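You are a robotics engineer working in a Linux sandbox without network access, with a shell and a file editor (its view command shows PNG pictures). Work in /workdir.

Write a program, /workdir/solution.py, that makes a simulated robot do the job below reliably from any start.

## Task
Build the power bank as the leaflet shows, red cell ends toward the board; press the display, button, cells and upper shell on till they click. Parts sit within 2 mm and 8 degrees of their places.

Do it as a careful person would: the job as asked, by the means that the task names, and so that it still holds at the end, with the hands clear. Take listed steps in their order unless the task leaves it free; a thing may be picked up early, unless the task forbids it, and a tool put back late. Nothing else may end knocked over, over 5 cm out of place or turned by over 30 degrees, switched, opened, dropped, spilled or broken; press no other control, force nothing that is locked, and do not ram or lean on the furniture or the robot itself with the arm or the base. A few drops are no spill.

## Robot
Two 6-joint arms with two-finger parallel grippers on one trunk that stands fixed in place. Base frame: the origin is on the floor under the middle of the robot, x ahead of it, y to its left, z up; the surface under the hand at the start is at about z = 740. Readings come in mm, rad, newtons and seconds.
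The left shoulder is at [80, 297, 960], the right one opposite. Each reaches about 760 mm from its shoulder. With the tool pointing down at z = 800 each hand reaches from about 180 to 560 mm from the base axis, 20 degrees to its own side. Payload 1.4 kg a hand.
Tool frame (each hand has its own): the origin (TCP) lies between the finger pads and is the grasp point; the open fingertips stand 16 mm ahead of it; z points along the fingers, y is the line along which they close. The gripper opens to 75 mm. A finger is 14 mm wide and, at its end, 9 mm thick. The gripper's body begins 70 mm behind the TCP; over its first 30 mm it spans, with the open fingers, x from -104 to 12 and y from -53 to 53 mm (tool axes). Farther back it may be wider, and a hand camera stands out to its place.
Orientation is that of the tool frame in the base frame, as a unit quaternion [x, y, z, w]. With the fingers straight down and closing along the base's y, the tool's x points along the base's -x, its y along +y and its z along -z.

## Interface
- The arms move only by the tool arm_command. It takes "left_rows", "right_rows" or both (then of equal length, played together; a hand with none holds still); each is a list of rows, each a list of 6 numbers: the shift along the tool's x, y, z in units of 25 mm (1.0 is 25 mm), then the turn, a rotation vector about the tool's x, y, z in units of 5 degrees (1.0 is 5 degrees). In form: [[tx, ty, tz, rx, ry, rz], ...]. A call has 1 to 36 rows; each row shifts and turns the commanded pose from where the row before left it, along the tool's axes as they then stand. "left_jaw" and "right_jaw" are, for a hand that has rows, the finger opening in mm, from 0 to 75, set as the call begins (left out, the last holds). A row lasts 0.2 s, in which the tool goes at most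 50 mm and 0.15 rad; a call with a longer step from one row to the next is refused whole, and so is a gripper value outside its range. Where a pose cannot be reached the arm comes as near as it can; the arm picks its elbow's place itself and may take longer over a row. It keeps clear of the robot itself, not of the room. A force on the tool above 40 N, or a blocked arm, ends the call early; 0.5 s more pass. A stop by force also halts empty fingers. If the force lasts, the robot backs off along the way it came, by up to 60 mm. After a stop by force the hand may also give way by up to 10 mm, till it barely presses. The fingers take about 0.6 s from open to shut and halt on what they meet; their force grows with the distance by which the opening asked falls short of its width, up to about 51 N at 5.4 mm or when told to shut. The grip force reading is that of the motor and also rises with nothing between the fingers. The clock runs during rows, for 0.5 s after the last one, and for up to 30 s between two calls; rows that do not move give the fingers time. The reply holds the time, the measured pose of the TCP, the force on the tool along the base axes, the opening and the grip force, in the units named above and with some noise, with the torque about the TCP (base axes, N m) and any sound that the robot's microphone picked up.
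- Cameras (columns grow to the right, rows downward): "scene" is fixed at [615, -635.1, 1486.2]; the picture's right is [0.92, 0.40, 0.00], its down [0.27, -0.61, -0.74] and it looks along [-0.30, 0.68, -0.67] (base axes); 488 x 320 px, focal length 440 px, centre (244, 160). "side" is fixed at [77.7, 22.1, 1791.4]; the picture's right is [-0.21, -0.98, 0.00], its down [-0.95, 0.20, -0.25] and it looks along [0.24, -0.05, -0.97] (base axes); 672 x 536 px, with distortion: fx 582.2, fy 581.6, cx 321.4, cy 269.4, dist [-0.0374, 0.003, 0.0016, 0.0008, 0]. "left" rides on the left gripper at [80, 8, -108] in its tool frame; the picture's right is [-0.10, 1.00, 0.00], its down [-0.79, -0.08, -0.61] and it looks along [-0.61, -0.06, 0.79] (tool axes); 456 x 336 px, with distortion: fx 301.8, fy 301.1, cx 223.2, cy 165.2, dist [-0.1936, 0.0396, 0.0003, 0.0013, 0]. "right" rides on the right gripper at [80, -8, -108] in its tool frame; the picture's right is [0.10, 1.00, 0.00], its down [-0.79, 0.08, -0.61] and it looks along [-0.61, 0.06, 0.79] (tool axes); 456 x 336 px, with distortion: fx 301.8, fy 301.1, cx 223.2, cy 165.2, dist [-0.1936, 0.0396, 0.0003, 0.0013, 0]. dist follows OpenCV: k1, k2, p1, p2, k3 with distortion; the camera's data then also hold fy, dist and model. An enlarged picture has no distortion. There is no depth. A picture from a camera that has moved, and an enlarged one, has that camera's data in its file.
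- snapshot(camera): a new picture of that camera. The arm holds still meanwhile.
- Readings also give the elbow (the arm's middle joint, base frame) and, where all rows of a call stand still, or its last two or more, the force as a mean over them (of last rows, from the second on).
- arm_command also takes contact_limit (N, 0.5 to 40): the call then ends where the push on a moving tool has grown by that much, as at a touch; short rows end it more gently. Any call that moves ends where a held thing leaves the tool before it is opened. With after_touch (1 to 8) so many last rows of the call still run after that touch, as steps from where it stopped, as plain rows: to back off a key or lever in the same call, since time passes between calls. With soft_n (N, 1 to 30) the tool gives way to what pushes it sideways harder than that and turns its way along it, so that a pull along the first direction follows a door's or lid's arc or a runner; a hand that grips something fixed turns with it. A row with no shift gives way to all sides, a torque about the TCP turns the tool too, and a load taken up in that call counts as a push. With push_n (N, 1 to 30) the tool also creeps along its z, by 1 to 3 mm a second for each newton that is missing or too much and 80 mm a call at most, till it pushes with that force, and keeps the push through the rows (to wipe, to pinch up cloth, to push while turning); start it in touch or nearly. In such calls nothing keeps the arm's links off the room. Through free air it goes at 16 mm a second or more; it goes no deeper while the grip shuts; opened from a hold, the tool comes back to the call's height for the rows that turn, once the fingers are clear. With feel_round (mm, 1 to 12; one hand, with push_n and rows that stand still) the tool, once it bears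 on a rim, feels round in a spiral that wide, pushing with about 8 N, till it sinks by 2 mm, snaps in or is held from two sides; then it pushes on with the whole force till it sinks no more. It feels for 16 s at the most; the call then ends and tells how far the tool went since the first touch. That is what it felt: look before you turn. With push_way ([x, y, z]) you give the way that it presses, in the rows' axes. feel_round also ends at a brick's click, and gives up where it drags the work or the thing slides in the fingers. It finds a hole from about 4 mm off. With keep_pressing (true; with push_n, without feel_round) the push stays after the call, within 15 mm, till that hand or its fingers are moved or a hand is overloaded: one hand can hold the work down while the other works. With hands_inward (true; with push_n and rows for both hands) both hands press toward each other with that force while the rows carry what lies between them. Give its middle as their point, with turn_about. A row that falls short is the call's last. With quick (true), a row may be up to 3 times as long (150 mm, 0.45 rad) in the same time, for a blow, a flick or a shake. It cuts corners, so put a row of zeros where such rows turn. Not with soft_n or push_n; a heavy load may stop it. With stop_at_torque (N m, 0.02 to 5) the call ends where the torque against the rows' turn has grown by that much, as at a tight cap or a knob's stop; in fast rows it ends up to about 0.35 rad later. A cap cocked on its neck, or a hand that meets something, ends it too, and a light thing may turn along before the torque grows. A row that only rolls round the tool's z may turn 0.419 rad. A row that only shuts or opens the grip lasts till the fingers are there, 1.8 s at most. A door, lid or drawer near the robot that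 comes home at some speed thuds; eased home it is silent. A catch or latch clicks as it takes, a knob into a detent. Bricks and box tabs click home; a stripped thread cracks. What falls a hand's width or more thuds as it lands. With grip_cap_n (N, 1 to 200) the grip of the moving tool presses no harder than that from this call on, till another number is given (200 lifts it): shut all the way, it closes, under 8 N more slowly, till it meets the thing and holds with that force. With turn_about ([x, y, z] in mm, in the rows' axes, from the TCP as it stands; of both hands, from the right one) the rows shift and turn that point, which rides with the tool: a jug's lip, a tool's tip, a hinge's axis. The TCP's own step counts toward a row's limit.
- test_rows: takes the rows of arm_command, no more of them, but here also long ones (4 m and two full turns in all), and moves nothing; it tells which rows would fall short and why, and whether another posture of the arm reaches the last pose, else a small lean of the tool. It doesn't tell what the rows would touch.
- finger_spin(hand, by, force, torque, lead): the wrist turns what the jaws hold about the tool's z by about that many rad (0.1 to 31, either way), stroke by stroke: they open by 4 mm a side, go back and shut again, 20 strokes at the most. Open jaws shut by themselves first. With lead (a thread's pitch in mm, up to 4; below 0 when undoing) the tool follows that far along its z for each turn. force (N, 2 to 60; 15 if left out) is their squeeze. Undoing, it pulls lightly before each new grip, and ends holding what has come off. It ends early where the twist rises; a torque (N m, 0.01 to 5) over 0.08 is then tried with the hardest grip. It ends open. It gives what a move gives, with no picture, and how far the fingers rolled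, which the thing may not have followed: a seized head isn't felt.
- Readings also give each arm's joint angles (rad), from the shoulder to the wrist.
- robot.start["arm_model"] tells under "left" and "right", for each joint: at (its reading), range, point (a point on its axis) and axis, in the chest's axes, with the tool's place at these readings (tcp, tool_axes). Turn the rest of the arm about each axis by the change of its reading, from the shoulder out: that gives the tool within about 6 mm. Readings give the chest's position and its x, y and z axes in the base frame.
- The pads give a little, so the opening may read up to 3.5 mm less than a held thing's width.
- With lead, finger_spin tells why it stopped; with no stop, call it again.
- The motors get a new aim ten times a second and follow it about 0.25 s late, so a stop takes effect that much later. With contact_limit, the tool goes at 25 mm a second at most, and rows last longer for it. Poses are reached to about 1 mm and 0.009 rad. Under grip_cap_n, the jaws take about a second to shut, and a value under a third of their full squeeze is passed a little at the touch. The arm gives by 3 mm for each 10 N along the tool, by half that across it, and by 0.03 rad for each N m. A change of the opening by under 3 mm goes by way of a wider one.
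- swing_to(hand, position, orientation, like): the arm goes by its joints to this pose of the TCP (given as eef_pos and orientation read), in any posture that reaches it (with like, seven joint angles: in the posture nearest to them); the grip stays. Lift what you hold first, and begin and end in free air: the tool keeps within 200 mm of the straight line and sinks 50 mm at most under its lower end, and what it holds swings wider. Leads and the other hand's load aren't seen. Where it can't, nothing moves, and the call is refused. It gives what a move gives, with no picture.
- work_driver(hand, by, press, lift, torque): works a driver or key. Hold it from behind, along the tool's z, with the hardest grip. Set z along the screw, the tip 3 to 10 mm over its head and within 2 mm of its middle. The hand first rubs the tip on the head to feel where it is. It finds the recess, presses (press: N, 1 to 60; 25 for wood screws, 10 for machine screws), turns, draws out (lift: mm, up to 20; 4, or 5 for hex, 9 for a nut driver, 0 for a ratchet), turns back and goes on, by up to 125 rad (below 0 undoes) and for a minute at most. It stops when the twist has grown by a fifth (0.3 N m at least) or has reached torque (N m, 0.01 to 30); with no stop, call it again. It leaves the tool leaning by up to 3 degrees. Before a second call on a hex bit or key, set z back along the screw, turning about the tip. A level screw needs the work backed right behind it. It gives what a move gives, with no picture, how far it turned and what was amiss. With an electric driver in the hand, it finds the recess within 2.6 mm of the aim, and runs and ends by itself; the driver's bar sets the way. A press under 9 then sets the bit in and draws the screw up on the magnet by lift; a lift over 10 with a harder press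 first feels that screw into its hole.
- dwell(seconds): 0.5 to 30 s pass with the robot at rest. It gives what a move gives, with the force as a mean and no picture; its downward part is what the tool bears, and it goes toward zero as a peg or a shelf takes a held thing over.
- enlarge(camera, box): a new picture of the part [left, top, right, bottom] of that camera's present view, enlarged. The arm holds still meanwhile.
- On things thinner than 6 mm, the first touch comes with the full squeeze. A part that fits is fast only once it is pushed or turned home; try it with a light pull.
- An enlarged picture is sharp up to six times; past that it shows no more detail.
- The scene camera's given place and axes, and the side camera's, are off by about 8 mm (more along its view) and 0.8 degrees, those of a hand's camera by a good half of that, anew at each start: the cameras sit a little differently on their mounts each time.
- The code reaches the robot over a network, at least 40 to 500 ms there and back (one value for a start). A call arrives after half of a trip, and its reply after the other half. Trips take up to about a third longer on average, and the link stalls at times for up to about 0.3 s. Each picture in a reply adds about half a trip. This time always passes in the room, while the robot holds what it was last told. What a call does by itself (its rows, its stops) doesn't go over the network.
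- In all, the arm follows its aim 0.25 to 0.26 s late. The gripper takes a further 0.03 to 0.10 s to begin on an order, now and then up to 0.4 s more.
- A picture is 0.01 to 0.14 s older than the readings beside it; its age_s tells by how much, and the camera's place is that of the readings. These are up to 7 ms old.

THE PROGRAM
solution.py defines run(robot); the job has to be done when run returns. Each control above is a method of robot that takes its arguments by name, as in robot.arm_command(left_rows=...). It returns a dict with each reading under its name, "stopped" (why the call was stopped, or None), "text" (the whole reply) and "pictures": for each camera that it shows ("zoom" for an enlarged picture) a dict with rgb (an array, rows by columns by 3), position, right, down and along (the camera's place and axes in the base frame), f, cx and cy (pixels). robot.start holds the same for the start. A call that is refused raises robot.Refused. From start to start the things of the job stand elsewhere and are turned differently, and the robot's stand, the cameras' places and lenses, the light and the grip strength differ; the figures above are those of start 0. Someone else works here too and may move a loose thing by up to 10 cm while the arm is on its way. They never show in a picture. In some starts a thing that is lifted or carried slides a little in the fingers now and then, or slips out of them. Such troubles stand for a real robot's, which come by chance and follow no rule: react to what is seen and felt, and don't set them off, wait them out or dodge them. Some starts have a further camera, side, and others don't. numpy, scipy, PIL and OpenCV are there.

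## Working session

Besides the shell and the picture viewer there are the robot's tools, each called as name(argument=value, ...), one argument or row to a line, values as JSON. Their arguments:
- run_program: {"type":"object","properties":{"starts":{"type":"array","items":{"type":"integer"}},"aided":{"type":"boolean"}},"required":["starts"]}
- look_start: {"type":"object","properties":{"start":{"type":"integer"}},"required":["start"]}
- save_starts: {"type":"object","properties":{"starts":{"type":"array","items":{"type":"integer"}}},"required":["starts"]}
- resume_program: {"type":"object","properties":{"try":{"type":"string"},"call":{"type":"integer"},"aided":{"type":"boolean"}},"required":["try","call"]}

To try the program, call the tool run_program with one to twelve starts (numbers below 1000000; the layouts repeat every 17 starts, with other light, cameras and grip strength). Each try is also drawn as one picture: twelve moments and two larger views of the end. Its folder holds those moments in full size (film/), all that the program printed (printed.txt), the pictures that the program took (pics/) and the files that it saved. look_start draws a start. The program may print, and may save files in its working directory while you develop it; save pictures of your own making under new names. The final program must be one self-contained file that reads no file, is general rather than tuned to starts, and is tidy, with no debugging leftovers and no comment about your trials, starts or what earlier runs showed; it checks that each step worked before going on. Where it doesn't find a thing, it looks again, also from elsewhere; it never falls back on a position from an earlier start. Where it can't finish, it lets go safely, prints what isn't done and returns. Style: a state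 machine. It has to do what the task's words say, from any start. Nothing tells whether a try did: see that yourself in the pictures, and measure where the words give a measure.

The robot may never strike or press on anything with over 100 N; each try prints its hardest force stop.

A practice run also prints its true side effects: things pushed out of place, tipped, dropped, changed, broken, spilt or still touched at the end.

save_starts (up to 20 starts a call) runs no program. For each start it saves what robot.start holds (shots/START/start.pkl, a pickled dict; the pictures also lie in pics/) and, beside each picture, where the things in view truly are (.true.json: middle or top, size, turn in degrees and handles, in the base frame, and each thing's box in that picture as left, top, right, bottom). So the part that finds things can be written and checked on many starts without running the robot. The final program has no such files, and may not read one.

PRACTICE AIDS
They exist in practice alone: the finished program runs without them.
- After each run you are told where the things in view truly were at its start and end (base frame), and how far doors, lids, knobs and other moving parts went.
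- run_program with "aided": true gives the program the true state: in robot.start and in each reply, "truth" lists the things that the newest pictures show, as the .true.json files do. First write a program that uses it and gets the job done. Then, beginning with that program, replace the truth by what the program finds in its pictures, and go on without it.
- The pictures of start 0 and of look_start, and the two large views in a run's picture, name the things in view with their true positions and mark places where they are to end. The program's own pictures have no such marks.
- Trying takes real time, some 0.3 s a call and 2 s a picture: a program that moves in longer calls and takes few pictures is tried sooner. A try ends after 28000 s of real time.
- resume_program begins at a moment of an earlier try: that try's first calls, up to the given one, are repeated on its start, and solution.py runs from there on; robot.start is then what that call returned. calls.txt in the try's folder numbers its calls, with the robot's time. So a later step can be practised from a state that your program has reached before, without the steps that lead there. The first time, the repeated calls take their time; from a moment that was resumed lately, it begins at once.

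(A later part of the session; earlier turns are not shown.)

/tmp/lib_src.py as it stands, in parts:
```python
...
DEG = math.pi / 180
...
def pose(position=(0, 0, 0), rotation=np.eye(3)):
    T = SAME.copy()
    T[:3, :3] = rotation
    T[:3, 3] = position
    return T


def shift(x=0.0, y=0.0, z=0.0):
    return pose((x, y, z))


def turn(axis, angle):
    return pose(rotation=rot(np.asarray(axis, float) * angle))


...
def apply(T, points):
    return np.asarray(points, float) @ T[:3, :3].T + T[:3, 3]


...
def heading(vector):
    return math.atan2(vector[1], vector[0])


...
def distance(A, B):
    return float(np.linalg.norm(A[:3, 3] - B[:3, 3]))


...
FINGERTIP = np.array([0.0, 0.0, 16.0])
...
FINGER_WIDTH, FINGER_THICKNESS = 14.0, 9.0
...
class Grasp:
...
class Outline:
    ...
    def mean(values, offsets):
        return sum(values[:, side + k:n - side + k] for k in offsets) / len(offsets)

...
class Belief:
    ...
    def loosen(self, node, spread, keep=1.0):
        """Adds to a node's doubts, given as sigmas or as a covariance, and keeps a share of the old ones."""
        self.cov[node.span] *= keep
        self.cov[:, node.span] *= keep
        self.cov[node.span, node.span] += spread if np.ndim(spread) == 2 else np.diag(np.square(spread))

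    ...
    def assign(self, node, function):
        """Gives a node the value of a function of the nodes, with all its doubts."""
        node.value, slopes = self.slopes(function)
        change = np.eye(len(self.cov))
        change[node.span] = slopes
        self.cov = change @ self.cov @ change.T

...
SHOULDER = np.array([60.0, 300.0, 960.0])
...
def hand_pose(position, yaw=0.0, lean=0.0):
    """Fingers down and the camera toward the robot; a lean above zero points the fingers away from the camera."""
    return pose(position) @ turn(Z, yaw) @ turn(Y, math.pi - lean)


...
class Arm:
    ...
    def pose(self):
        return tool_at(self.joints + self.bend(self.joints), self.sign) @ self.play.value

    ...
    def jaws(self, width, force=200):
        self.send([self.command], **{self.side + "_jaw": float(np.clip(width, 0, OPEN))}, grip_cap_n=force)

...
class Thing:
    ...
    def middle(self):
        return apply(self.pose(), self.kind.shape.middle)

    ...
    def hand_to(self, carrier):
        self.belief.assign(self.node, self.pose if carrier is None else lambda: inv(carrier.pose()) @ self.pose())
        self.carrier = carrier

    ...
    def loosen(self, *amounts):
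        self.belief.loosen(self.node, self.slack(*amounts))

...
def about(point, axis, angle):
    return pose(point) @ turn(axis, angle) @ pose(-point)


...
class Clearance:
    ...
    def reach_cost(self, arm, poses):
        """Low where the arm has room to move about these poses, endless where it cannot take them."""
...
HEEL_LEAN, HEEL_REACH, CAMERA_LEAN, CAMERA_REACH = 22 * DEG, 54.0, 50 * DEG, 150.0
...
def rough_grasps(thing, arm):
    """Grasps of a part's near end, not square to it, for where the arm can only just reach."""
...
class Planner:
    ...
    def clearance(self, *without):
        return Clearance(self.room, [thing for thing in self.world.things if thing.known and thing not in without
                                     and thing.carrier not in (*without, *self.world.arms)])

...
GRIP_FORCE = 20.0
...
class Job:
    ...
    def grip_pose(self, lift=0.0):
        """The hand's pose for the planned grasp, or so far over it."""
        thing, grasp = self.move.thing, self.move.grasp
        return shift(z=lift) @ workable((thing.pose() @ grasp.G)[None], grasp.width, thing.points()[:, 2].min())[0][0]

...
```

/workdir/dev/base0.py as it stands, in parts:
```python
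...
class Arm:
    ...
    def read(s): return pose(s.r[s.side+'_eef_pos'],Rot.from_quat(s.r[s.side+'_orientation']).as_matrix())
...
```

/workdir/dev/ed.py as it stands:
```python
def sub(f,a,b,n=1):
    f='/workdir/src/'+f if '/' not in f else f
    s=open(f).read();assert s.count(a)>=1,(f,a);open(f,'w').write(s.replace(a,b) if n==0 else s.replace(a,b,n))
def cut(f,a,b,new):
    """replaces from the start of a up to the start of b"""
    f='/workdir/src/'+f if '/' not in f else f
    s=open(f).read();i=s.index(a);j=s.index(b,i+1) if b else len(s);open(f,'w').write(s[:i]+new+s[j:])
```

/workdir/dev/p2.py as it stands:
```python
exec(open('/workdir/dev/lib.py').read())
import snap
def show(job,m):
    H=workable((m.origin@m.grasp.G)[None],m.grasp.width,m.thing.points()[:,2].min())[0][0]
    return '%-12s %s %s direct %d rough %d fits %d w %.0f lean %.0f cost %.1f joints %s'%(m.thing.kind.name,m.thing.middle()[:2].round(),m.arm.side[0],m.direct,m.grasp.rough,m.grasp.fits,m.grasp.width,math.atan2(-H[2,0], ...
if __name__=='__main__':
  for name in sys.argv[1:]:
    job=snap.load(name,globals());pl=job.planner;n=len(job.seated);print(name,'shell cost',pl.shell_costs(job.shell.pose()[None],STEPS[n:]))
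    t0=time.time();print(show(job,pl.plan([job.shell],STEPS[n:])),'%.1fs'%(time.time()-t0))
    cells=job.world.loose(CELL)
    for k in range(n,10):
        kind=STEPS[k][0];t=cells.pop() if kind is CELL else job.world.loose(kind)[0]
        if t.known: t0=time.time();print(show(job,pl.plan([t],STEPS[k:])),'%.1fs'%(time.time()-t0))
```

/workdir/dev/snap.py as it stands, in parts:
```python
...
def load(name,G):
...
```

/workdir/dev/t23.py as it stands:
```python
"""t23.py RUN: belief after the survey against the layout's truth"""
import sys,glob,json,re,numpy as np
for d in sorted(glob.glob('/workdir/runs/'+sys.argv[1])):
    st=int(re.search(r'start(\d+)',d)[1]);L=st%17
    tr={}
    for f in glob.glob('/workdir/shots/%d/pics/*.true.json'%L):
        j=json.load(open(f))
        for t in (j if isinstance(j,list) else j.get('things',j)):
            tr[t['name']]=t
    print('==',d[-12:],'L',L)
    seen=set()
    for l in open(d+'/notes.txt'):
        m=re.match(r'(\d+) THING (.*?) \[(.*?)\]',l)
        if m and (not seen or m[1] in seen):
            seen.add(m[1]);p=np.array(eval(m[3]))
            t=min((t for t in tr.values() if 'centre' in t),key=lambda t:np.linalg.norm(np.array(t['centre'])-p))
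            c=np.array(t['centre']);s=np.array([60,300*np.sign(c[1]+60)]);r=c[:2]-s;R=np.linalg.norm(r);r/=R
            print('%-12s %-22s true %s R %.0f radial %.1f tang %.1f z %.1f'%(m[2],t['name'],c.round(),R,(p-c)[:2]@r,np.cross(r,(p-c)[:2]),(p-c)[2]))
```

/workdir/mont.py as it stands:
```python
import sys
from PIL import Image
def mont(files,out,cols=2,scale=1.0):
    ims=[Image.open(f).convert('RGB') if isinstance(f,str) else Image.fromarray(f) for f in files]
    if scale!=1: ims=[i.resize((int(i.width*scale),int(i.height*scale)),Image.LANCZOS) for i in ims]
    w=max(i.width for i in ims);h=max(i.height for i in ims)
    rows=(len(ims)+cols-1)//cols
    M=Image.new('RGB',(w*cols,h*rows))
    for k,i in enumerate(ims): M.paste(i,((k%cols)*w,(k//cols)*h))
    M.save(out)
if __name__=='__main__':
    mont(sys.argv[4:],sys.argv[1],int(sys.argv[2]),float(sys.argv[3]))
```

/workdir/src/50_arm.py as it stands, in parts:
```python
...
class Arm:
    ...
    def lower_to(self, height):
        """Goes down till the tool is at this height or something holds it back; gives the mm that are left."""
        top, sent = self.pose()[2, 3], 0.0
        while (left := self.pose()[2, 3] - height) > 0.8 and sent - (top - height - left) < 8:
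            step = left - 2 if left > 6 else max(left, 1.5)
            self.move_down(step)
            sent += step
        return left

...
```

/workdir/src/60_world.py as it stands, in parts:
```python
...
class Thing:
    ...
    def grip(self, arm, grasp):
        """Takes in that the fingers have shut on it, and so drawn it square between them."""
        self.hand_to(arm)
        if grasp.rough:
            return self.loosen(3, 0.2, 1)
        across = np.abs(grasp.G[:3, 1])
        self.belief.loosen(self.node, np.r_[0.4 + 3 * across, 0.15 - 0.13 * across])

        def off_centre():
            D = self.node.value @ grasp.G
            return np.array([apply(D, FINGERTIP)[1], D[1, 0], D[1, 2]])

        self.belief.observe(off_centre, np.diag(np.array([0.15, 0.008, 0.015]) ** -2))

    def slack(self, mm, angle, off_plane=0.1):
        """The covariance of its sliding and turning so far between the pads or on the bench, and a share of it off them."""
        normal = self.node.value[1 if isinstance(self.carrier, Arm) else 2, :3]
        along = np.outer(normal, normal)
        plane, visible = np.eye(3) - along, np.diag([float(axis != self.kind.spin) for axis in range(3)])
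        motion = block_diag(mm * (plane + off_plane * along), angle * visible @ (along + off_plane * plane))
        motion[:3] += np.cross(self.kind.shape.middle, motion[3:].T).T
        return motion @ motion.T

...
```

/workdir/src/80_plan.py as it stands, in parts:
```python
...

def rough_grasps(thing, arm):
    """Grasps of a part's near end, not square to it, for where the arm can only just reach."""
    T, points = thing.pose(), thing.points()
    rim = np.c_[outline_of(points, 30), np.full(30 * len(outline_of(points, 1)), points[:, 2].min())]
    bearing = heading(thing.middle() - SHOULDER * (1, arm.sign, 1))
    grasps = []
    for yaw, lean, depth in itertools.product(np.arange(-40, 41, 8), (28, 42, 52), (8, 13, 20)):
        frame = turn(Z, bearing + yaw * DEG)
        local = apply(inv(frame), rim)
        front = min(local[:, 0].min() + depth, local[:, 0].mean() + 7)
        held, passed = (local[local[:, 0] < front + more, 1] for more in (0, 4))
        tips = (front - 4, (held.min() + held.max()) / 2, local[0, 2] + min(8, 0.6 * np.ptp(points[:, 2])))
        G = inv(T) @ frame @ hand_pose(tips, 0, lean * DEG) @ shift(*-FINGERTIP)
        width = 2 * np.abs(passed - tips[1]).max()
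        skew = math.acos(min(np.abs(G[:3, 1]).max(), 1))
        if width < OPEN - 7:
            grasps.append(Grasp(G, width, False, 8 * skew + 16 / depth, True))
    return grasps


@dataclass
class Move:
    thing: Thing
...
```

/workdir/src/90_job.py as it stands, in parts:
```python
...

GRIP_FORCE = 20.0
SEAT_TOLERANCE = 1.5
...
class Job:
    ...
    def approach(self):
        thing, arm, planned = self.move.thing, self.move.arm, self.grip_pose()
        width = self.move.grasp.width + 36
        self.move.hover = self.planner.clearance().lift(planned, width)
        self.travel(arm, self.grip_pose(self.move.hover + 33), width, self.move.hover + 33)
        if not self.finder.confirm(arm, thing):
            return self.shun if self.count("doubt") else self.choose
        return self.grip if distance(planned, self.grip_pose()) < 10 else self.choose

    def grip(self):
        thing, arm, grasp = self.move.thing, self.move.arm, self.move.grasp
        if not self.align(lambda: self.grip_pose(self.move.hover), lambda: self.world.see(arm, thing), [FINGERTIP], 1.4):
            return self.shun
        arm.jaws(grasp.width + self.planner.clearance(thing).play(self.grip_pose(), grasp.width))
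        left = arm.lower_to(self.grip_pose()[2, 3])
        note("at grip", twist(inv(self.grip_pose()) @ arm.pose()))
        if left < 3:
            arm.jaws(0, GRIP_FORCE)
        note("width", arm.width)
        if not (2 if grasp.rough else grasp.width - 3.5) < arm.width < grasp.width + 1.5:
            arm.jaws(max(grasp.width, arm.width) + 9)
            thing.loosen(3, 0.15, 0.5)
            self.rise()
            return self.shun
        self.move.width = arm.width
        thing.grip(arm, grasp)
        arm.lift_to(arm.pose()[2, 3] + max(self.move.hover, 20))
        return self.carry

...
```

```bash
cd /workdir; cat > /tmp/q.py <<'E'
exec(open('/workdir/dev/lib.py').read())
for run in ('024_start89','024_start91'):
    L=pickle.load(open('/workdir/runs/%s/log.pkl'%run,'rb'))
    print(type(L),len(L))
    e=L[120]
    print([type(x) for x in e] if not isinstance(e,dict) else e.keys())
E
python3 /tmp/q.py; cat dev/t9.py; python3 dev/t23.py '024_start*' 2>&1 | grep -E '==|lower|upper shell  |board|torch  |bar  |button  '
```

```text
<class 'list'> 217
dict_keys(['call', 'what', 'kind', 'ok', 'support', 'side', 'balance', 'f', 'centre', 'eye', 'T', 'width', 'hand', 'me', 'seated', 'things'])
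<class 'list'> 59
exec(open('dev/t8.py').read().split('for d in sorted')[0])
start,R=pickle.load(open('runs/%s/replies.pkl'%sys.argv[1],'rb'))
for c in range(int(sys.argv[2]),int(sys.argv[3])+1):
    n,k,r=R[c-1]
    if n=='arm_command':
        side='left' if 'left_rows' in k else 'right'
        rows=np.array(k[side+'_rows']);q,T=fk(r,side);print(c,len(rows),(rows[:,:3].sum(0)*25).round(1),k.get(side+'_jaw'),r['time_s'],(q*1000).round().astype(int),T[:3,3].round(1),r[side+'_force'],r[side+'_width'])
== 024_start100 L 15
lower shell  white lower shell      true [491. 150. 747.] R 456 radial -0.2 tang 1.8 z 0.5
upper shell  grey upper shell       true [412. 424. 748.] R 373 radial -1.5 tang 5.1 z 0.4
board        green charger board    true [606.  48. 747.] R 601 radial 1.3 tang 3.1 z 0.6
torch        yellow torch module    true [489.   2. 748.] R 522 radial 1.4 tang 2.3 z 0.6
cell         grey upper shell       true [412. 424. 748.] R 373 radial 130.1 tang -30.9 z 0.9
contact bar  black contact bar      true [704. -41. 750.] R 729 radial 2.5 tang 3.9 z 0.7
button       red button cap         true [639. 110. 751.] R 609 radial 1.3 tang 4.1 z 0.1
== 024_start101 L 16
lower shell  white lower shell      true [275. -23. 747.] R 388 radial -6.1 tang 2.2 z 0.7
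upper shell  grey upper shell       true [301. 327. 748.] R 243 radial -0.5 tang 7.5 z 0.1
board        green charger board    true [533.  82. 744.] R 521 radial -1.5 tang 6.3 z 0.2
torch        yellow torch module    true [203. 141. 748.] R 214 radial -7.4 tang 3.9 z 0.5
cell         green charger board    true [533.  82. 744.] R 521 radial -68.2 tang -19.5 z 7.9
cell         black contact bar      true [ 421. -160.  742.] R 387 radial -106.2 tang 51.9 z 7.1
contact bar  black contact bar      true [ 421. -160.  742.] R 387 radial 0.6 tang 4.7 z 0.3
button       red button cap         true [249. 158. 748.] R 236 radial -5.2 tang 4.3 z -0.4
== /024_start85 L 0
lower shell  white lower shell      true [291. -83. 747.] R 317 radial -3.1 tang 0.6 z 0.7
upper shell  grey upper shell       true [329. 409. 748.] R 290 radial -10.9 tang 6.3 z 0.1
board        green charger board    true [380. 233. 746.] R 327 radial -7.7 tang 1.0 z -0.2
torch        yellow torch module    true [435.  43. 751.] R 455 radial -3.8 tang -0.9 z -0.3
cell         green charger board    true [380. 233. 746.] R 327 radial 9.8 tang -72.1 z 5.0
cell         green charger board    true [380. 233. 746.] R 327 radial 127.3 tang 0.8 z 6.1
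contact bar  black contact bar      true [553.  36. 744.] R 559 radial -4.5 tang 2.2 z -0.8
button       red button cap         true [223. 167. 748.] R 210 radial -5.7 tang -6.2 z -0.5
== /024_start89 L 4
lower shell  white lower shell      true [429.  41. 747.] R 451 radial 7.8 tang -1.7 z 0.8
upper shell  grey upper shell       true [657. 209. 748.] R 604 radial 10.4 tang -6.6 z 0.2
board        green charger board    true [458. -85. 747.] R 452 radial 0.7 tang -9.2 z -1.5
torch        yellow torch module    true [ 300. -179.  748.] R 269 radial 0.0 tang -6.8 z 0.5
cell         grey upper shell       true [657. 209. 748.] R 604 radial -141.7 tang -33.8 z 1.0
contact bar  black contact bar      true [477. -11. 751.] R 520 radial 8.8 tang -2.8 z -0.2
button       red button cap         true [360. -63. 748.] R 382 radial -0.4 tang -7.8 z -0.5
== /024_start90 L 5
lower shell  white lower shell      true [339.   1. 747.] R 409 radial 2.6 tang -4.9 z 0.9
upper shell  grey upper shell       true [565. 208. 748.] R 513 radial -5.2 tang -0.3 z 0.1
board        green charger board    true [ 388. -184.  751.] R 348 radial -0.6 tang -6.4 z 0.5
torch        yellow torch module    true [539. -29. 751.] R 581 radial 0.3 tang -1.7 z 0.3
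cell         white lower shell      true [339.   1. 747.] R 409 radial -46.7 tang 137.8 z 1.8
cell         green charger board    true [ 388. -184.  751.] R 348 radial 88.6 tang -27.9 z 0.4
contact bar  black contact bar      true [ 260. -150.  748.] R 250 radial -4.7 tang -7.2 z 0.1
button       red button cap         true [ 280. -266.  748.] R 223 radial 1.3 tang -9.2 z -0.5
== /024_start91 L 6
lower shell  white lower shell      true [436.  67. 747.] R 442 radial 13.0 tang -1.7 z 0.2
upper shell  grey upper shell       true [513. 384. 748.] R 461 radial 18.5 tang -8.0 z 0.3
board        green charger board    true [ 524. -189.  744.] R 477 radial -0.9 tang -10.6 z -0.1
torch        yellow torch module    true [703. 143. 748.] R 662 radial 18.2 tang -11.0 z 1.8
cell         black contact bar      true [701.  23. 750.] R 698 radial -19.8 tang -94.7 z 3.2
contact bar  black contact bar      true [701.  23. 750.] R 698 radial 17.5 tang -10.7 z -1.3
button       red button cap         true [604. 210. 751.] R 551 radial 17.7 tang -8.6 z -0.2
== /024_start92 L 7
lower shell  white lower shell      true [465.  50. 747.] R 476 radial -2.5 tang -2.6 z 0.7
upper shell  grey upper shell       true [555. 165. 748.] R 513 radial -4.1 tang -1.1 z 0.0
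board        green charger board    true [383.  15. 744.] R 431 radial -1.0 tang -3.9 z -0.2
torch        yellow torch module    true [321. -12. 748.] R 407 radial -0.1 tang -3.9 z 0.8
cell         white lower shell      true [465.  50. 747.] R 476 radial 90.4 tang 43.0 z 4.6
cell         black contact bar      true [347. -94. 748.] R 353 radial 95.2 tang -128.8 z 4.0
cell         black contact bar      true [347. -94. 748.] R 353 radial -101.9 tang -32.7 z 1.1
contact bar  black contact bar      true [347. -94. 748.] R 353 radial -3.2 tang -0.7 z 0.1
button       red button cap         true [ 349. -393.  748.] R 304 radial 2.4 tang -6.1 z -0.5
== /024_start93 L 8
lower shell  white lower shell      true [281.   8. 747.] R 366 radial 1.1 tang -2.0 z 0.7
upper shell  grey upper shell       true [322. 347. 748.] R 266 radial 6.4 tang -0.6 z 0.2
board        green charger board    true [ 275. -132.  744.] R 273 radial -4.6 tang 1.1 z 0.0
torch        yellow torch module    true [487.   1. 751.] R 521 radial 4.1 tang -5.3 z 1.2
cell         white lower shell      true [281.   8. 747.] R 366 radial -170.1 tang 61.3 z 2.3
cell         black contact bar      true [430.  59. 751.] R 442 radial -143.2 tang 41.0 z -2.0
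contact bar  black contact bar      true [430.  59. 751.] R 442 radial 4.7 tang -2.5 z 0.0
button       red button cap         true [548.  22. 744.] R 562 radial 4.5 tang -7.0 z 0.7Traceback (most recent call last):
  File "/tmp/q.py", line 5, in <module>
    e=L[120]
      ~^^^^^
IndexError: list index out of range
```

```bash
cd /workdir; cat src/65_search.py; cat src/10_geom.py | sed -n 1,93p
```

```text
# ---------------------------------------------------------------------------
# Finding things
# ---------------------------------------------------------------------------

WIDEST_PART = 60.0


class Window:
    """A square grid of samples about a point of a picture, to compare a shape's colours with."""

    def __init__(self, picture, kind, shape, point, others, margin, grain):
        self.picture, self.shape = picture, shape
        self.step = max(grain * picture.scale(point), 1.0)
        self.half, self.margin = (math.ceil(mm * picture.scale(point) / self.step) for mm in (1.2 * shape.reach, margin))
        offsets = self.step * np.arange(-self.half - self.margin, self.half + self.margin + 1)
        self.pixels = picture.project(point) + np.stack(np.meshgrid(offsets, offsets), -1)
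        behind = picture.render(others, self.pixels.reshape(-1, 2))[1].reshape(self.pixels.shape[:2])
        self.visible = picture.holds(self.pixels) & (behind != UNKNOWN)
        other = np.maximum(picture.suits(behind, self.pixels), picture.suits(BACKGROUND, self.pixels)) + 0.01
        self.gains, self.weights = {}, np.ones(len(COLOURS))
        for colour in set(shape.colour) - {UNKNOWN}:
            own = picture.suits(colour, self.pixels)
            self.gains[colour] = np.float32(self.visible * (own - other) / (own + other))
        # The floor, a wall or a sheet may have the part's colour, but they are too wide to be the part.
        main, radius = self.gains[shape.colour[0]], 0.65 * WIDEST_PART * picture.scale(point) / self.step
        core = cv2.distanceTransform(np.uint8(main > 0), cv2.DIST_L2, 3) > radius
        main[cv2.distanceTransform(np.uint8(~core), cv2.DIST_L2, 3) < radius] = -0.5
        if kind.signs is not None:
            self.weights[kind.signs] = 6
        if HOLE in self.gains:
            self.gains[HOLE] = -main
        # Metal mirrors what is about it, so those colours tell nothing against it.
        self.mirrored = other > picture.suits(METAL, self.pixels) + 0.02
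        if METAL in self.gains:
            self.gains[METAL][self.mirrored] = 0

    def colours(self, T, pixels):
        return self.picture.render([(self.shape, T)], pixels.reshape(-1, 2))[1].reshape(pixels.shape[:2])

    def best_shift(self, T):
        """The shape's score where it fits best, and its pose moved there across the bench."""
        drawn = self.colours(T, self.pixels[self.margin:-self.margin, self.margin:-self.margin])
        scores = sum(self.weights[colour] * cv2.matchTemplate(gain, np.float32(drawn == colour), cv2.TM_CCORR)
                     for colour, gain in self.gains.items())
        moved = (np.unravel_index(scores.argmax(), scores.shape)[::-1] - np.full(2, self.margin)) * self.step
        middle = apply(T, self.shape.middle)
        there = self.picture.onto_plane(self.picture.project(middle) + moved, middle[2])[0]
        return float(scores.max()), pose(there - middle) @ T

    def likeness(self, T):
        """How well the colours in and about the shape suit it, up to 1, and the share of it that is in view."""
        drawn = self.colours(T, self.pixels)
        inside = drawn != BACKGROUND
        rim = cv2.dilate(np.uint8(inside), np.ones((2 * self.margin + 1,) * 2)) > cv2.dilate(np.uint8(inside), np.ones((3, 3)))
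        own = sum(self.weights[colour] * gain[drawn == colour].sum() for colour, gain in self.gains.items())
        spill = (self.gains[self.shape.colour[0]][rim] > 0).sum()
        counted = self.weights[drawn[inside & self.visible & (drawn != UNKNOWN) & ~(self.mirrored & (drawn == METAL))]].sum()
        return (own - spill) / (counted + spill + 1), (inside & self.visible).sum() / (inside.sum() + 1)


def mark_evidence(picture, T, others, middle, radius, hole):
    """From -1 to 1: whether a round hole, or a plain place, shows where it should; 0 where that is out of sight."""
    angles = np.arange(24) * 15 * DEG
    rings = np.array([0.2, 0.45, 0.7, 1.25, 1.5])[:, None, None] * np.c_[np.cos(angles), np.sin(angles), 0 * angles]
    points = apply(T, middle + radius * rings).reshape(-1, 3)
    pixels = picture.project(points)
    facing = unit(picture.eye[:3, 3] - apply(T, middle)) @ T[:3, 2] * (1 if middle[2] > 0 else -1)
    hidden = picture.render(others, pixels)[0] < apply(inv(picture.eye), points)[:, 2] - 3
    if facing * radius * picture.scale(points[0]) < 2 or facing < 0.25 or hidden.any() or not picture.holds(pixels).all():
        return 0.0
    tone = cv2.remap(picture.tone[..., 0], np.float32(pixels[None]), None, cv2.INTER_LINEAR).reshape(5, -1)
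    off = np.abs(tone - np.median(tone[3:]))
    inside, rim = off[:3].mean(), off[3:].mean()
    return float(np.clip((inside - 1.5 * rim - 0.04 if hole else 0.1 - inside - rim) / 0.05, -1, 1))


def likeness(picture, kind, shape, T, others):
    alike, in_view = Window(picture, kind, shape, apply(T, shape.middle), others, 4, shape.reach / 70).likeness(T)
    return alike + 0.1 * sum(mark_evidence(picture, T, others, *mark) for mark in kind.marks), in_view


@dataclass
class Match:
    fit: Fit
    likeness: float
    in_view: float

    def sure(self):
        return self.likeness > 0.45 and self.fit.support > 0.6 and self.fit.count >= 15 and self.in_view > 0.7

    def rank(self):
        return self.likeness + self.fit.support / 2 + 0.03 * self.fit.T[2, 2]


def about(point, axis, angle):
    return pose(point) @ turn(axis, angle) @ pose(-point)


def recognise(picture, kind, shape, point, others, tumbled=False):
    """Tries a shape in all the ways in which it can rest near a point, or has tumbled there; gives the best match."""
    window = Window(picture, kind, shape, point + 8 * Z, others, shape.reach, shape.reach / 22)
    guesses = []
    for face in kind.faces:
        yaws = np.arange(1 if kind.spin is not None and face[kind.spin] and not tumbled else 24) * 15 * DEG
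        tilts = [about(shape.middle, axis, angle * DEG) for number, axis in enumerate(np.eye(3)) for angle in (-28, 28)
                 if tumbled and not axis @ face and number != kind.spin]
        for tilt in [SAME, *tilts]:
            tries = [window.best_shift(kind.resting(face, point, yaw) @ tilt) for yaw in yaws]
            guesses += [(score, T) for k, (score, T) in enumerate(tries)
                        if score >= max(tries[k - 1][0], tries[(k + 1) % len(tries)][0])]
    guesses.sort(key=lambda guess: -guess[0])
    matches = []
    for score, T in guesses[:10 if tumbled else 6]:
        if score < 0.7 * guesses[0][0]:
            break
        near = Window(picture, kind, shape, apply(T, shape.middle), others, shape.reach / 6, shape.reach / 35)
        for axis in (Z, X, Y, Z, X, Y) if tumbled else (Z,):
            turned = (about(apply(T, shape.middle), axis, angle * DEG) @ T for angle in (0, -3, 3, -6, 6, -9, 9))
            T = max(map(near.best_shift, turned), key=lambda guess: guess[0])[1]
        tilt = 0.05 if shape.reach > 50 else 0.12
        fit = fit_shape(picture, shape, T, T, np.diag(np.square([5, 5, 5, tilt, tilt, tilt])), others)
        matches.append(Match(fit, *likeness(picture, kind, shape, fit.T, others)))
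    return max(matches, default=Match(Fit(SAME), -1, 0), key=Match.rank)


def patches(picture, kind, scene, shell=None):
    """Points under the patches of a kind's colour that lie amid bench or mat, or on a shell; the largest first."""
    own, ground, covered = picture.suits(kind.colour), picture.suits(BACKGROUND), picture.covered(scene, 5)
    mask, upon = (own > 0.1) & (own > ground), np.zeros_like(covered)
    if shell is not None:
        upon = picture.covered([shell], 5) & ~picture.covered([entry for entry in scene if entry[0] is not shell[0]], 3)
        thick = np.ones((math.ceil(2.5 * picture.scale(shell[1][:3, 3])),) * 2)
        upon &= cv2.morphologyEx(np.uint8(mask & (own > picture.suits(WHITE))), cv2.MORPH_OPEN, thick) > 0
    mask = cv2.morphologyEx(np.uint8(mask & ~covered | upon), cv2.MORPH_CLOSE, np.ones((3, 3)))
    _, labels, sizes, centres = cv2.connectedComponentsWithStats(mask)
    reach, found = kind.shape.reach, []
    ring = (reach + 8) * np.array([(math.cos(a), math.sin(a), 0) for a in np.arange(24) * 15 * DEG])
    for (_, _, width, height, area), centre, raised in zip(sizes[1:], centres[1:], np.bincount(labels.ravel(), upon.ravel())[1:]):
        point = picture.onto_plane(centre, BENCH_TOP + 8 + 7 * raised / area)[0]
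        scale = picture.scale(point)
        if area < max(5, (0.15 * reach * scale) ** 2) or max(width, height) > (3 * reach * kind.number + 10) * scale:
            continue
        around = picture.project(point + ring)
        u, v = np.int32(around[picture.holds(around)].T)
        if (ground[v, u] > 0.03).sum() > 0.35 * (~covered[v, u]).sum() or raised:
            found.append((-area, len(found), point - 8 * Z))
    return [point for _, _, point in sorted(found)]


def ground_under(picture, shape, T, others):
    """What a thing rests on, judged by the colours about its foot."""
    foot = apply(T, shape.corners) * (1, 1, 0)
    foot = cv2.convexHull(np.float32(foot[:, :2]))[:, 0]
    rim = np.linspace(foot, np.roll(foot, 1, 0), 8).reshape(-1, 2)
    away = rim - rim.mean(0)
    rim += 4 * away / np.linalg.norm(away, axis=1, keepdims=True)
    pixels = picture.project(np.c_[rim, np.full(len(rim), BENCH_TOP)])
    owner = picture.render([(shape, T), *others], pixels)[2]
    free = picture.holds(pixels) & ((owner < 0) | (owner > len(FINGER_SHAPES) + 1))
    bench, mat = (picture.suits(colour, pixels[free]) for colour in (BENCH, MAT))
    bench, mat = (((a > b) & (a > 0.005)).sum() / (free.sum() + 0.1) for a, b in ((bench, mat), (mat, bench)))
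    if bench + mat < 0.6:
        return Ground(5, 6, 0.25)
    return Ground() if mat < 0.03 and bench > 0.8 else Ground(MAT_THICKNESS * mat / (bench + mat), 1.3, 0.05)


class Finder:
    def __init__(self, world):
        self.world = world
        self.misses = []    # kinds and places at which a thing was looked for closely, in vain
        self.leads = []     # kinds and places that are worth a closer look, each with its promise

    def adopt(self, arm, thing, picture, match):
        ground = ground_under(picture, self.world.whole_shape(thing), match.fit.T, self.world.scene(arm, thing))
        thing.put(match.fit.T)
        thing.confirmed = False
        self.world.take_in(arm, thing, picture, match.fit)
        thing.rest(ground)

    def match(self, arm, thing, picture, point):
        """The best match near a point. A thing that has been lost may have fallen, and lie in any way."""
        shape, others = self.world.whole_shape(thing), self.world.scene(arm, thing)
        match = recognise(picture, thing.kind, shape, point, others)
        if self.was_lost(thing.kind) and match.likeness > 0.1 and match.rank() < 1.25:
            tumbled = recognise(picture, thing.kind, shape, point, others, True)
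            match = tumbled if tumbled.rank() > match.rank() + 0.08 else match
        return match

    def was_lost(self, kind):
        return any(lost is kind for lost, _ in self.misses)

    def examine(self, arm, thing, point):
        """Looks closely at a point, and takes a thing to lie there if it surely shows."""
        shape = self.world.whole_shape(thing)
        for _ in range(2):
            picture = arm.picture([point + 8 * Z], 1.2 * shape.reach + 12)
            match = self.match(arm, thing, picture, point)
            middle = apply(match.fit.T, shape.middle)
            if match.likeness < 0.3 or picture.holds(picture.project(apply(match.fit.T, shape.points))).all():
                break
            point = np.r_[middle[:2], point[2]]
        misses = sum(kind is thing.kind and np.linalg.norm(middle - place) < 12 for kind, place in self.misses)
        if match.sure() and misses < 4:
            self.adopt(arm, thing, picture, match)
        elif match.likeness > 0.35 and match.fit.support > 0.4 and not misses:
            self.leads.append((match.rank(), thing.kind, middle))

    def best_leads(self, kinds):
        """Takes the few most promising places for these kinds off the list."""
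        places = []
        for _, kind, place in sorted(self.leads, key=lambda lead: -lead[0]):
            if kind in kinds and all(np.linalg.norm(place - other) > 50 for other in places):
                places.append(place)
        self.leads = [lead for lead in self.leads if lead[1] not in kinds]
        return places[:3]

    def in_view(self, arm, thing, picture):
        corners = apply(thing.pose(), thing.kind.shape.corners)
        hidden = picture.render(hand_shapes(arm), picture.project(corners))[2] >= 0
        return (np.abs(arm.pixels(corners) - 0.5) < 0.48).all() and not hidden.any()

    def spot(self, arm, picture):
        """Goes through a wide picture: measures the loose things known to be in it, and seeks the missing ones."""
        for kind in KINDS:
            for thing in self.world.loose(kind):
                picture.eye = arm.eye()
                if thing.known and thing.carrier is None and self.in_view(arm, thing, picture):
                    thing.known = self.world.see(arm, thing)
        for kind in KINDS:
            tried, shell = [], self.world.shell
            upon = (LOWER.shape, shell.pose()) if shell.known and self.was_lost(kind) else None
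            while missing := [thing for thing in self.world.loose(kind) if not thing.known]:
                picture.eye = arm.eye()
                points = [point for point in patches(picture, kind, self.world.scene(arm), upon)
                          if all(np.linalg.norm(point - old) > 0.6 * kind.shape.reach for old in tried)]
                if not points or len(tried) >= 5 + kind.number:
                    break
                tried.append(points[0])
                self.examine(arm, missing[0], points[0])

    def confirm(self, arm, thing):
        """Looks at a thing from near by; tells whether it lies as was thought, and else learns how it does."""
        shape, point = self.world.whole_shape(thing), np.r_[thing.middle()[:2], max(thing.points()[:, 2].min(), BENCH_TOP)]
        picture = arm.picture(thing.points(), 14)
        seen = self.world.measure(arm, thing, picture, 10)
        match = self.match(arm, thing, picture, point)
        before = likeness(picture, thing.kind, shape, thing.pose(), self.world.scene(arm, thing))[0]
        if match.sure() and (not seen or match.likeness > before + 0.06 and match.in_view > 0.95):
            self.adopt(arm, thing, picture, match)
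            return False
        if not seen:
            self.lose(arm, thing)
        agrees = np.abs(apply(match.fit.T, shape.corners) - apply(thing.pose(), shape.corners)).max() < 15
        thing.confirmed |= bool(seen and agrees and match.sure() and match.in_view > 0.9)
        return seen

    def lose(self, arm, thing):
        """Notes that a thing is not where it was, and looks round for it."""
        self.misses.append((thing.kind, thing.middle()))
        self.leads.append((1.0, thing.kind, np.r_[thing.middle()[:2], BENCH_TOP]))
        thing.hand_to(None)
        thing.known = False
        self.spot(arm, arm.picture())


import contextlib
import itertools
import math
from collections import Counter
from dataclasses import dataclass

import cv2
import numpy as np
from scipy.linalg import block_diag
from scipy.spatial import ConvexHull
from scipy.spatial.transform import Rotation

# ---------------------------------------------------------------------------
# Poses: 4 x 4 matrices, in mm and rad
# ---------------------------------------------------------------------------

X, Y, Z = np.eye(3)
SAME = np.eye(4)
DEG = math.pi / 180


def rot(vector):
    return cv2.Rodrigues(np.asarray(vector, float))[0]


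def rotvec(matrix):
    (xx, xy, xz), (yx, yy, yz), (zx, zy, zz) = matrix[:3, :3].tolist()
    axis, cosine = (zy - yz, xz - zx, yx - xy), xx + yy + zz - 1
    if cosine < -1.8:
        return Rotation.from_matrix(matrix[:3, :3]).as_rotvec()
    sine = math.hypot(*axis) + 1e-300
    return np.array(axis) * (math.atan2(sine, cosine) / sine)


def pose(position=(0, 0, 0), rotation=np.eye(3)):
    T = SAME.copy()
    T[:3, :3] = rotation
    T[:3, 3] = position
    return T


def shift(x=0.0, y=0.0, z=0.0):
    return pose((x, y, z))


def turn(axis, angle):
    return pose(rotation=rot(np.asarray(axis, float) * angle))


def inv(T):
    return pose(-T[:3, :3].T @ T[:3, 3], T[:3, :3].T)


def apply(T, points):
    return np.asarray(points, float) @ T[:3, :3].T + T[:3, 3]


def twist(T):
    """A pose as six numbers: its shift and its rotation vector."""
    return np.concatenate([T[:3, 3], rotvec(T)])


def untwist(six):
    return pose(six[:3], rot(six[3:]))


def unit(vector):
    return np.asarray(vector, float) / np.linalg.norm(vector)


def wrap(angle):
    return (angle + math.pi) % (2 * math.pi) - math.pi


def heading(vector):
    return math.atan2(vector[1], vector[0])


def angle_between(a, b):
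    return math.acos(np.clip(unit(a) @ unit(b), -1, 1))


def rotation_onto(a, b):
    """The least rotation that takes direction a to direction b."""
    axis = np.cross(a, b)
    size = np.linalg.norm(axis)
    return rot(axis / size * angle_between(a, b)) if size > 1e-9 else np.eye(3)


def distance(A, B):
    return float(np.linalg.norm(A[:3, 3] - B[:3, 3]))
```

```bash
cd /workdir; cp -r src /tmp/src_024; cat > /tmp/e.py <<'E'
exec(open('/workdir/dev/ed.py').read())
cut('80_plan','def rough_grasps(','@dataclass\nclass Move','''def rough_grasps(thing, arm):
    """Grasps for where the arm can only just reach. They are not square to the part, which turns as the fingers shut.

    The fingertips go some way past its widest place, or it would be squeezed out ahead of them.
    """
    T, points = thing.pose(), thing.points()
    bearing, tall = heading(thing.middle() - SHOULDER * (1, arm.sign, 1)), np.ptp(points[:, 2])
    grasps = []
    for yaw, lean, depth in itertools.product(np.arange(-36, 37, 6), np.array([28, 40, 47, 52, 55]) * DEG, (6, 9, 13, 20)):
        frame = turn(Z, bearing + yaw * DEG)
        x, y, z = apply(inv(frame), points).T
        across = (y.min() + y.max()) / 2
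        front = min(x[np.abs(y - across) > np.ptp(y) / 2 - 0.3].min() + depth, x.mean() + 12)
        height = max(min(8 + 4 * (lean > CAMERA_LEAN + 0.05), 0.7 * tall), FINGER_WIDTH / 2 * math.sin(lean) + 1)
        corner = min((tall - 2 - height) / math.sin(lean), FINGER_WIDTH / 2) * math.cos(lean)
        G = inv(T) @ frame @ hand_pose((front - corner, across, z.min() + height), 0, lean) @ shift(*-FINGERTIP)
        skew = math.acos(min(np.abs(G[:3, 1]).max(), 1))
        grasps.append(Grasp(G, np.ptp(y), False, 5 * skew + 500 / depth ** 2 + max(np.ptp(y) - 60, 0) / 2, True))
    return grasps


''')
sub('65_search','''def about(point, axis, angle):
    return pose(point) @ turn(axis, angle) @ pose(-point)


''','')
sub('10_geom','def inv(T):','''def about(point, axis, angle):
    return pose(point) @ turn(axis, angle) @ pose(-point)


def inv(T):''')
sub('60_world','''        self.hand_to(arm)
        if grasp.rough:
            return self.loosen(3, 0.2, 1)
''','''        if grasp.rough:
            return self.swing_into(arm)
        self.hand_to(arm)
''')
sub('60_world','''    def slack(self''','''    def swing_into(self, arm):
        """Takes in that the fingers have turned it on the bench till it was as narrow as their opening."""
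        tips, closing = apply(arm.pose(), FINGERTIP), arm.pose()[:3, 1]

        def across(angle):
            return (apply(about(tips, Z, angle), self.points()) - tips) @ closing

        angle = min(np.arange(-90, 91) * DEG, key=lambda angle: abs(np.ptp(across(angle)) - arm.width) + 4 * abs(angle))
        moved = pose(-closing * (across(angle).min() + across(angle).max()) / 2) @ about(tips, Z, angle)
        self.belief.assign(self.node, lambda: moved @ self.node.value)
        self.hand_to(arm)
        self.loosen(4, 0.15, 1)

    def slack(self''')
sub('50_arm','''        top, sent = self.pose()[2, 3], 0.0
        while (left := self.pose()[2, 3] - height) > 0.8 and sent - (top - height - left) < 8:
''','''        top, sent = self.pose()[2, 3], 0.0
        friction = max(np.linalg.norm(self.pose()[:2, 3] - SHOULDER[:2] * (1, self.sign)) / 50, 8)
        while (left := self.pose()[2, 3] - height) > 0.8 and sent - (top - height - left) < friction:
''')
sub('90_job','''        return self.grip if distance(planned, self.grip_pose()) < 10 else self.choose
''','''        within_reach = np.isfinite(self.planner.clearance().reach_cost(arm, self.grip_pose()))
        return self.grip if within_reach and distance(planned, self.grip_pose()) < 10 else self.choose
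''')
sub('90_job','''        if left < 3:
            arm.jaws(0, GRIP_FORCE)
''','''        for force in (GENTLE_FORCE, GRIP_FORCE)[not grasp.rough:] if left < 3 else ():
            arm.jaws(0, force)
''')
sub('90_job','GRIP_FORCE = 20.0','GENTLE_FORCE, GRIP_FORCE = 5.0, 20.0')
E
python3 /tmp/e.py; cd dev; sed -i 's/ fits %d w %.0f lean/ fits %d w %.0f c %.1f lean/; s/m.grasp.width,math.atan2/m.grasp.width,m.grasp.cost,math.atan2/' p2.py; python3 p2.py 024_start91_124 024_start89_634 023_start72_105 019_start6_end 023_start75_127 019_start15_end
```

```text
024_start91_124 shell cost [3.5]
lower shell  [446.  59.] l direct 0 rough 0 fits 0 w 49 c 0.0 lean -0 cost 8.0 joints [1.17 0.94 0.97] 4.9s
torch        [718. 128.] l direct 0 rough 1 fits 0 w 37 c 5.7 lean 52 cost 26.7 joints [0.98 0.01 0.1 ] 9.3s
contact bar  [713.   6.] r direct 0 rough 1 fits 0 w 7 c 3.0 lean 52 cost 48.4 joints [0.56 0.22 0.  ] 8.0s
board        [ 526. -200.] r direct 0 rough 0 fits 1 w 14 c 2.4 lean 14 cost 7.8 joints [1.34 0.7  0.78] 1.4s
display      [ 502. -108.] r direct 0 rough 0 fits 1 w 22 c 0.3 lean -0 cost 6.0 joints [ 1.22  0.93 -1.72] 1.7s
button       [620. 198.] l direct 0 rough 0 fits 0 w 9 c 0.0 lean 30 cost 6.6 joints [ 1.12  0.46 -0.24] 1.2s
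cell         [645. -56.] r direct 0 rough 0 fits 0 w 65 c 0.5 lean 45 cost 13.4 joints [ 1.11  0.12 -0.13] 1.5s
cell         [688. 217.] l direct 0 rough 1 fits 0 w 27 c 3.5 lean 42 cost 17.6 joints [1.04 0.29 0.4 ] 7.0s
cell         [494. 245.] l direct 1 rough 0 fits 1 w 18 c 0.0 lean -0 cost 4.2 joints [1.16 0.96 0.18] 1.6s
cell         [533.  58.] l direct 0 rough 0 fits 0 w 65 c 0.5 lean 30 cost 7.5 joints [1.44 0.29 0.3 ] 1.7s
upper shell  [533. 379.] l direct 0 rough 0 fits 0 w 48 c 0.0 lean 16 cost 6.2 joints [ 1.38  0.58 -0.4 ] 3.2s
024_start89_634 shell cost [1.04]
lower shell  [439.  32.] l direct 0 rough 0 fits 0 w 49 c 0.0 lean -0 cost 8.0 joints [1.32 0.87 1.59] 3.9s
board        [388. -25.] l direct 1 rough 0 fits 1 w 14 c 2.4 lean 14 cost 11.7 joints [1.29 0.91 1.51] 1.5s
display      [658. -84.] r direct 0 rough 0 fits 0 w 22 c 0.0 lean 52 cost 13.4 joints [1.08 0.08 0.46] 2.2s
button       [368. -72.] r direct 1 rough 0 fits 1 w 9 c 0.0 lean -0 cost 2.0 joints [ 1.69  0.7  -1.04] 1.5s
cell         [713.  34.] l direct 0 rough 1 fits 0 w 50 c 4.6 lean 52 cost 31.8 joints [ 0.81  0.1  -0.02] 7.1s
cell         [281. -31.] l direct 1 rough 0 fits 1 w 18 c 2.4 lean 14 cost 4.8 joints [1.81 0.46 0.64] 1.8s
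cell         [518. 192.] l direct 1 rough 0 fits 1 w 18 c 0.0 lean -0 cost 2.5 joints [ 1.36  0.86 -1.86] 1.7s
cell         [ 598. -110.] r direct 0 rough 0 fits 0 w 65 c 0.5 lean 45 cost 8.2 joints [1.38 0.14 0.61] 2.0s
upper shell  [672. 194.] l direct 0 rough 0 fits 0 w 48 c 2.2 lean 45 cost 12.0 joints [ 1.49 -0.01  0.4 ] 3.0s
023_start72_105 shell cost [1.66]
lower shell  [442.  38.] l direct 0 rough 0 fits 0 w 49 c 0.0 lean -0 cost 8.0 joints [1.33 0.86 1.61] 4.7s
torch        [ 309. -182.] r direct 0 rough 0 fits 1 w 9 c 0.0 lean -0 cost 6.7 joints [2.24 0.46 1.05] 2.2s
contact bar  [489. -17.] r direct 0 rough 0 fits 1 w 5 c 4.5 lean 25 cost 6.7 joints [1.41 0.42 0.3 ] 2.2s
board        [469. -91.] r direct 1 rough 0 fits 1 w 14 c 0.0 lean 0 cost 2.0 joints [ 1.27  0.89 -1.25] 1.7s
display      [661. -77.] r direct 0 rough 1 fits 0 w 24 c 4.8 lean 42 cost 20.9 joints [0.98 0.25 0.19] 9.1s
button       [371. -66.] r direct 1 rough 0 fits 1 w 9 c 0.0 lean 0 cost 2.0 joints [ 1.6   0.75 -0.78] 1.6s
cell         [717.  40.] l direct 0 rough 1 fits 0 w 50 c 4.6 lean 52 cost 31.6 joints [ 0.79  0.11 -0.02] 7.5s
cell         [ 600. -105.] r direct 0 rough 0 fits 0 w 65 c 0.5 lean 45 cost 10.6 joints [1.35 0.17 0.62] 1.9s
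cell         [283. -25.] l direct 1 rough 0 fits 1 w 18 c 0.0 lean -0 cost 2.0 joints [1.53 0.77 0.61] 1.8s
cell         [521. 199.] l direct 1 rough 0 fits 1 w 18 c 0.0 lean 0 cost 2.3 joints [ 1.34  0.87 -1.84] 1.8s
upper shell  [676. 202.] l direct 0 rough 0 fits 0 w 48 c 2.2 lean 45 cost 11.8 joints [1.46 0.01 0.42] 2.9s
019_start6_end shell cost [3.5]
lower shell  [440.  57.] l direct 0 rough 0 fits 0 w 49 c 0.0 lean 0 cost 8.0 joints [1.21 0.92 0.95] 3.6s
torch        [710. 127.] l direct 0 rough 1 fits 0 w 31 c 4.6 lean 52 cost 26.1 joints [0.99 0.03 0.21] 8.5s
contact bar  [706.   5.] r direct 0 rough 1 fits 0 w 7 c 3.1 lean 52 cost 38.3 joints [0.7  0.15 0.  ] 8.4s
board        [ 520. -202.] r direct 0 rough 0 fits 1 w 14 c 2.4 lean 14 cost 6.1 joints [1.38 0.68 0.78] 1.7s
display      [ 496. -110.] r direct 0 rough 0 fits 1 w 22 c 0.3 lean -0 cost 6.0 joints [ 1.27  0.9  -1.72] 2.4s
button       [612. 197.] l direct 0 rough 0 fits 0 w 9 c 0.0 lean 30 cost 6.5 joints [1.23 0.37 0.17] 1.8s
cell         [639. -58.] r direct 0 rough 0 fits 0 w 65 c 0.5 lean 45 cost 12.1 joints [ 1.17  0.09 -0.12] 1.7s
cell         [680. 215.] l direct 0 rough 1 fits 0 w 22 c 2.8 lean 42 cost 16.7 joints [1.06 0.33 0.54] 7.3s
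cell         [486. 243.] l direct 1 rough 0 fits 1 w 18 c 0.0 lean -0 cost 4.4 joints [1.22 0.92 0.17] 1.7s
cell         [525.  56.] r direct 0 rough 0 fits 0 w 18 c 0.0 lean 32 cost 7.2 joints [ 1.1   0.39 -0.13] 1.9s
upper shell  [525. 375.] l direct 0 rough 0 fits 1 w 48 c 2.4 lean 14 cost 6.2 joints [ 1.38  0.63 -0.4 ] 3.4s
023_start75_127 shell cost [5.77]
lower shell  [461.  53.] l direct 0 rough 0 fits 0 w 49 c 0.0 lean 31 cost 17.3 joints [1.82 0.07 0.19] 6.9s
torch        [318. -12.] l direct 1 rough 0 fits 1 w 28 c 4.8 lean 26 cost 7.5 joints [1.94 0.3  0.87] 2.2s
contact bar  [346. -93.] l direct 1 rough 0 fits 1 w 5 c 2.4 lean 14 cost 4.6 joints [ 1.22  0.76 -0.73] 2.0s
board        [380.  16.] r direct 0 rough 0 fits 1 w 14 c 0.0 lean -0 cost 6.0 joints [1.35 0.85 1.36] 1.7s
display      [ 384. -264.] r direct 0 rough 0 fits 1 w 11 c 0.0 lean -1 cost 6.0 joints [ 1.89  0.63 -0.46] 2.1s
button       [ 352. -397.] r direct 0 rough 0 fits 0 w 9 c 0.0 lean -15 cost 6.1 joints [ 1.64  0.93 -0.13] 1.6s
cell         [ 284. -177.] r direct 0 rough 0 fits 0 w 18 c 0.0 lean -15 cost 11.1 joints [2.01 0.71 0.5 ] 1.9s
cell         [696. 148.] l direct 0 rough 1 fits 0 w 19 c 1.5 lean 52 cost 22.4 joints [1.1  0.09 0.48] 6.7s
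cell         [ 500. -140.] r direct 0 rough 0 fits 0 w 18 c 0.0 lean 0 cost 7.3 joints [1.21 0.93 1.37] 1.9s
cell         [565.  43.] l direct 0 rough 0 fits 0 w 18 c 0.0 lean 33 cost 7.3 joints [1.16 0.44 0.55] 1.9s
upper shell  [550. 169.] l direct 0 rough 0 fits 1 w 48 c 4.5 lean 26 cost 13.9 joints [ 1.24  0.69 -1.05] 2.9s
019_start15_end shell cost [1.3]
lower shell  [490. 155.] l direct 0 rough 0 fits 0 w 49 c 0.0 lean -0 cost 8.0 joints [ 1.44  0.81 -1.72] 4.2s
contact bar  [705. -36.] r direct 0 rough 1 fits 0 w 10 c 4.1 lean 52 cost 26.7 joints [ 0.91  0.05 -0.11] 8.0s
board        [606.  53.] l direct 0 rough 0 fits 0 w 23 c 0.3 lean 45 cost 10.5 joints [ 1.21  0.19 -0.55] 1.7s
display      [595. 148.] l direct 0 rough 0 fits 0 w 22 c 0.0 lean 30 cost 6.9 joints [1.16 0.49 0.57] 1.8s
button       [639. 116.] l direct 0 rough 0 fits 0 w 9 c 0.0 lean 45 cost 8.2 joints [1.08 0.29 0.58] 1.3s
cell         [545. 439.] l direct 0 rough 0 fits 1 w 18 c 4.5 lean 26 cost 6.5 joints [ 1.18  0.79 -1.21] 1.6s
cell         [503. -74.] r direct 0 rough 0 fits 0 w 18 c 0.0 lean 15 cost 6.3 joints [1.16 0.76 0.69] 1.7s
cell         [391. 282.] l direct 1 rough 0 fits 1 w 18 c 0.0 lean -0 cost 4.7 joints [ 1.91  0.6  -0.68] 1.6s
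cell         [408. 197.] l direct 1 rough 0 fits 1 w 18 c 0.0 lean -0 cost 2.0 joints [ 1.9   0.6  -1.46] 1.5s
upper shell  [406. 432.] l direct 1 rough 0 fits 1 w 48 c 0.0 lean 0 cost 3.4 joints [1.87 0.59 1.31] 2.8sTraceback (most recent call last):
  File "/tmp/e.py", line 2, in <module>
    cut('80_plan','def rough_grasps(','@dataclass\nclass Move','''def rough_grasps(thing, arm):
    ~~~^^^^^^^^^^^^^^^^^^^^^^^^^^^^^^^^^^^^^^^^^^^^^^^^^^^^^^^^^^^^^^^^^^^^^^^^^^^^^^^^^^^^^^^^
        """Grasps for where the arm can only just reach. They are not square to the part, which turns as the fingers shut.
        ^^^^^^^^^^^^^^^^^^^^^^^^^^^^^^^^^^^^^^^^^^^^^^^^^^^^^^^^^^^^^^^^^^^^^^^^^^^^^^^^^^^^^^^^^^^^^^^^^^^^^^^^^^^^^^^^^^
    ...<18 lines>...
    
    
    ''')
    ^^^^
  File "<string>", line 7, in cut
FileNotFoundError: [Errno 2] No such file or directory: '/workdir/src/80_plan'
```

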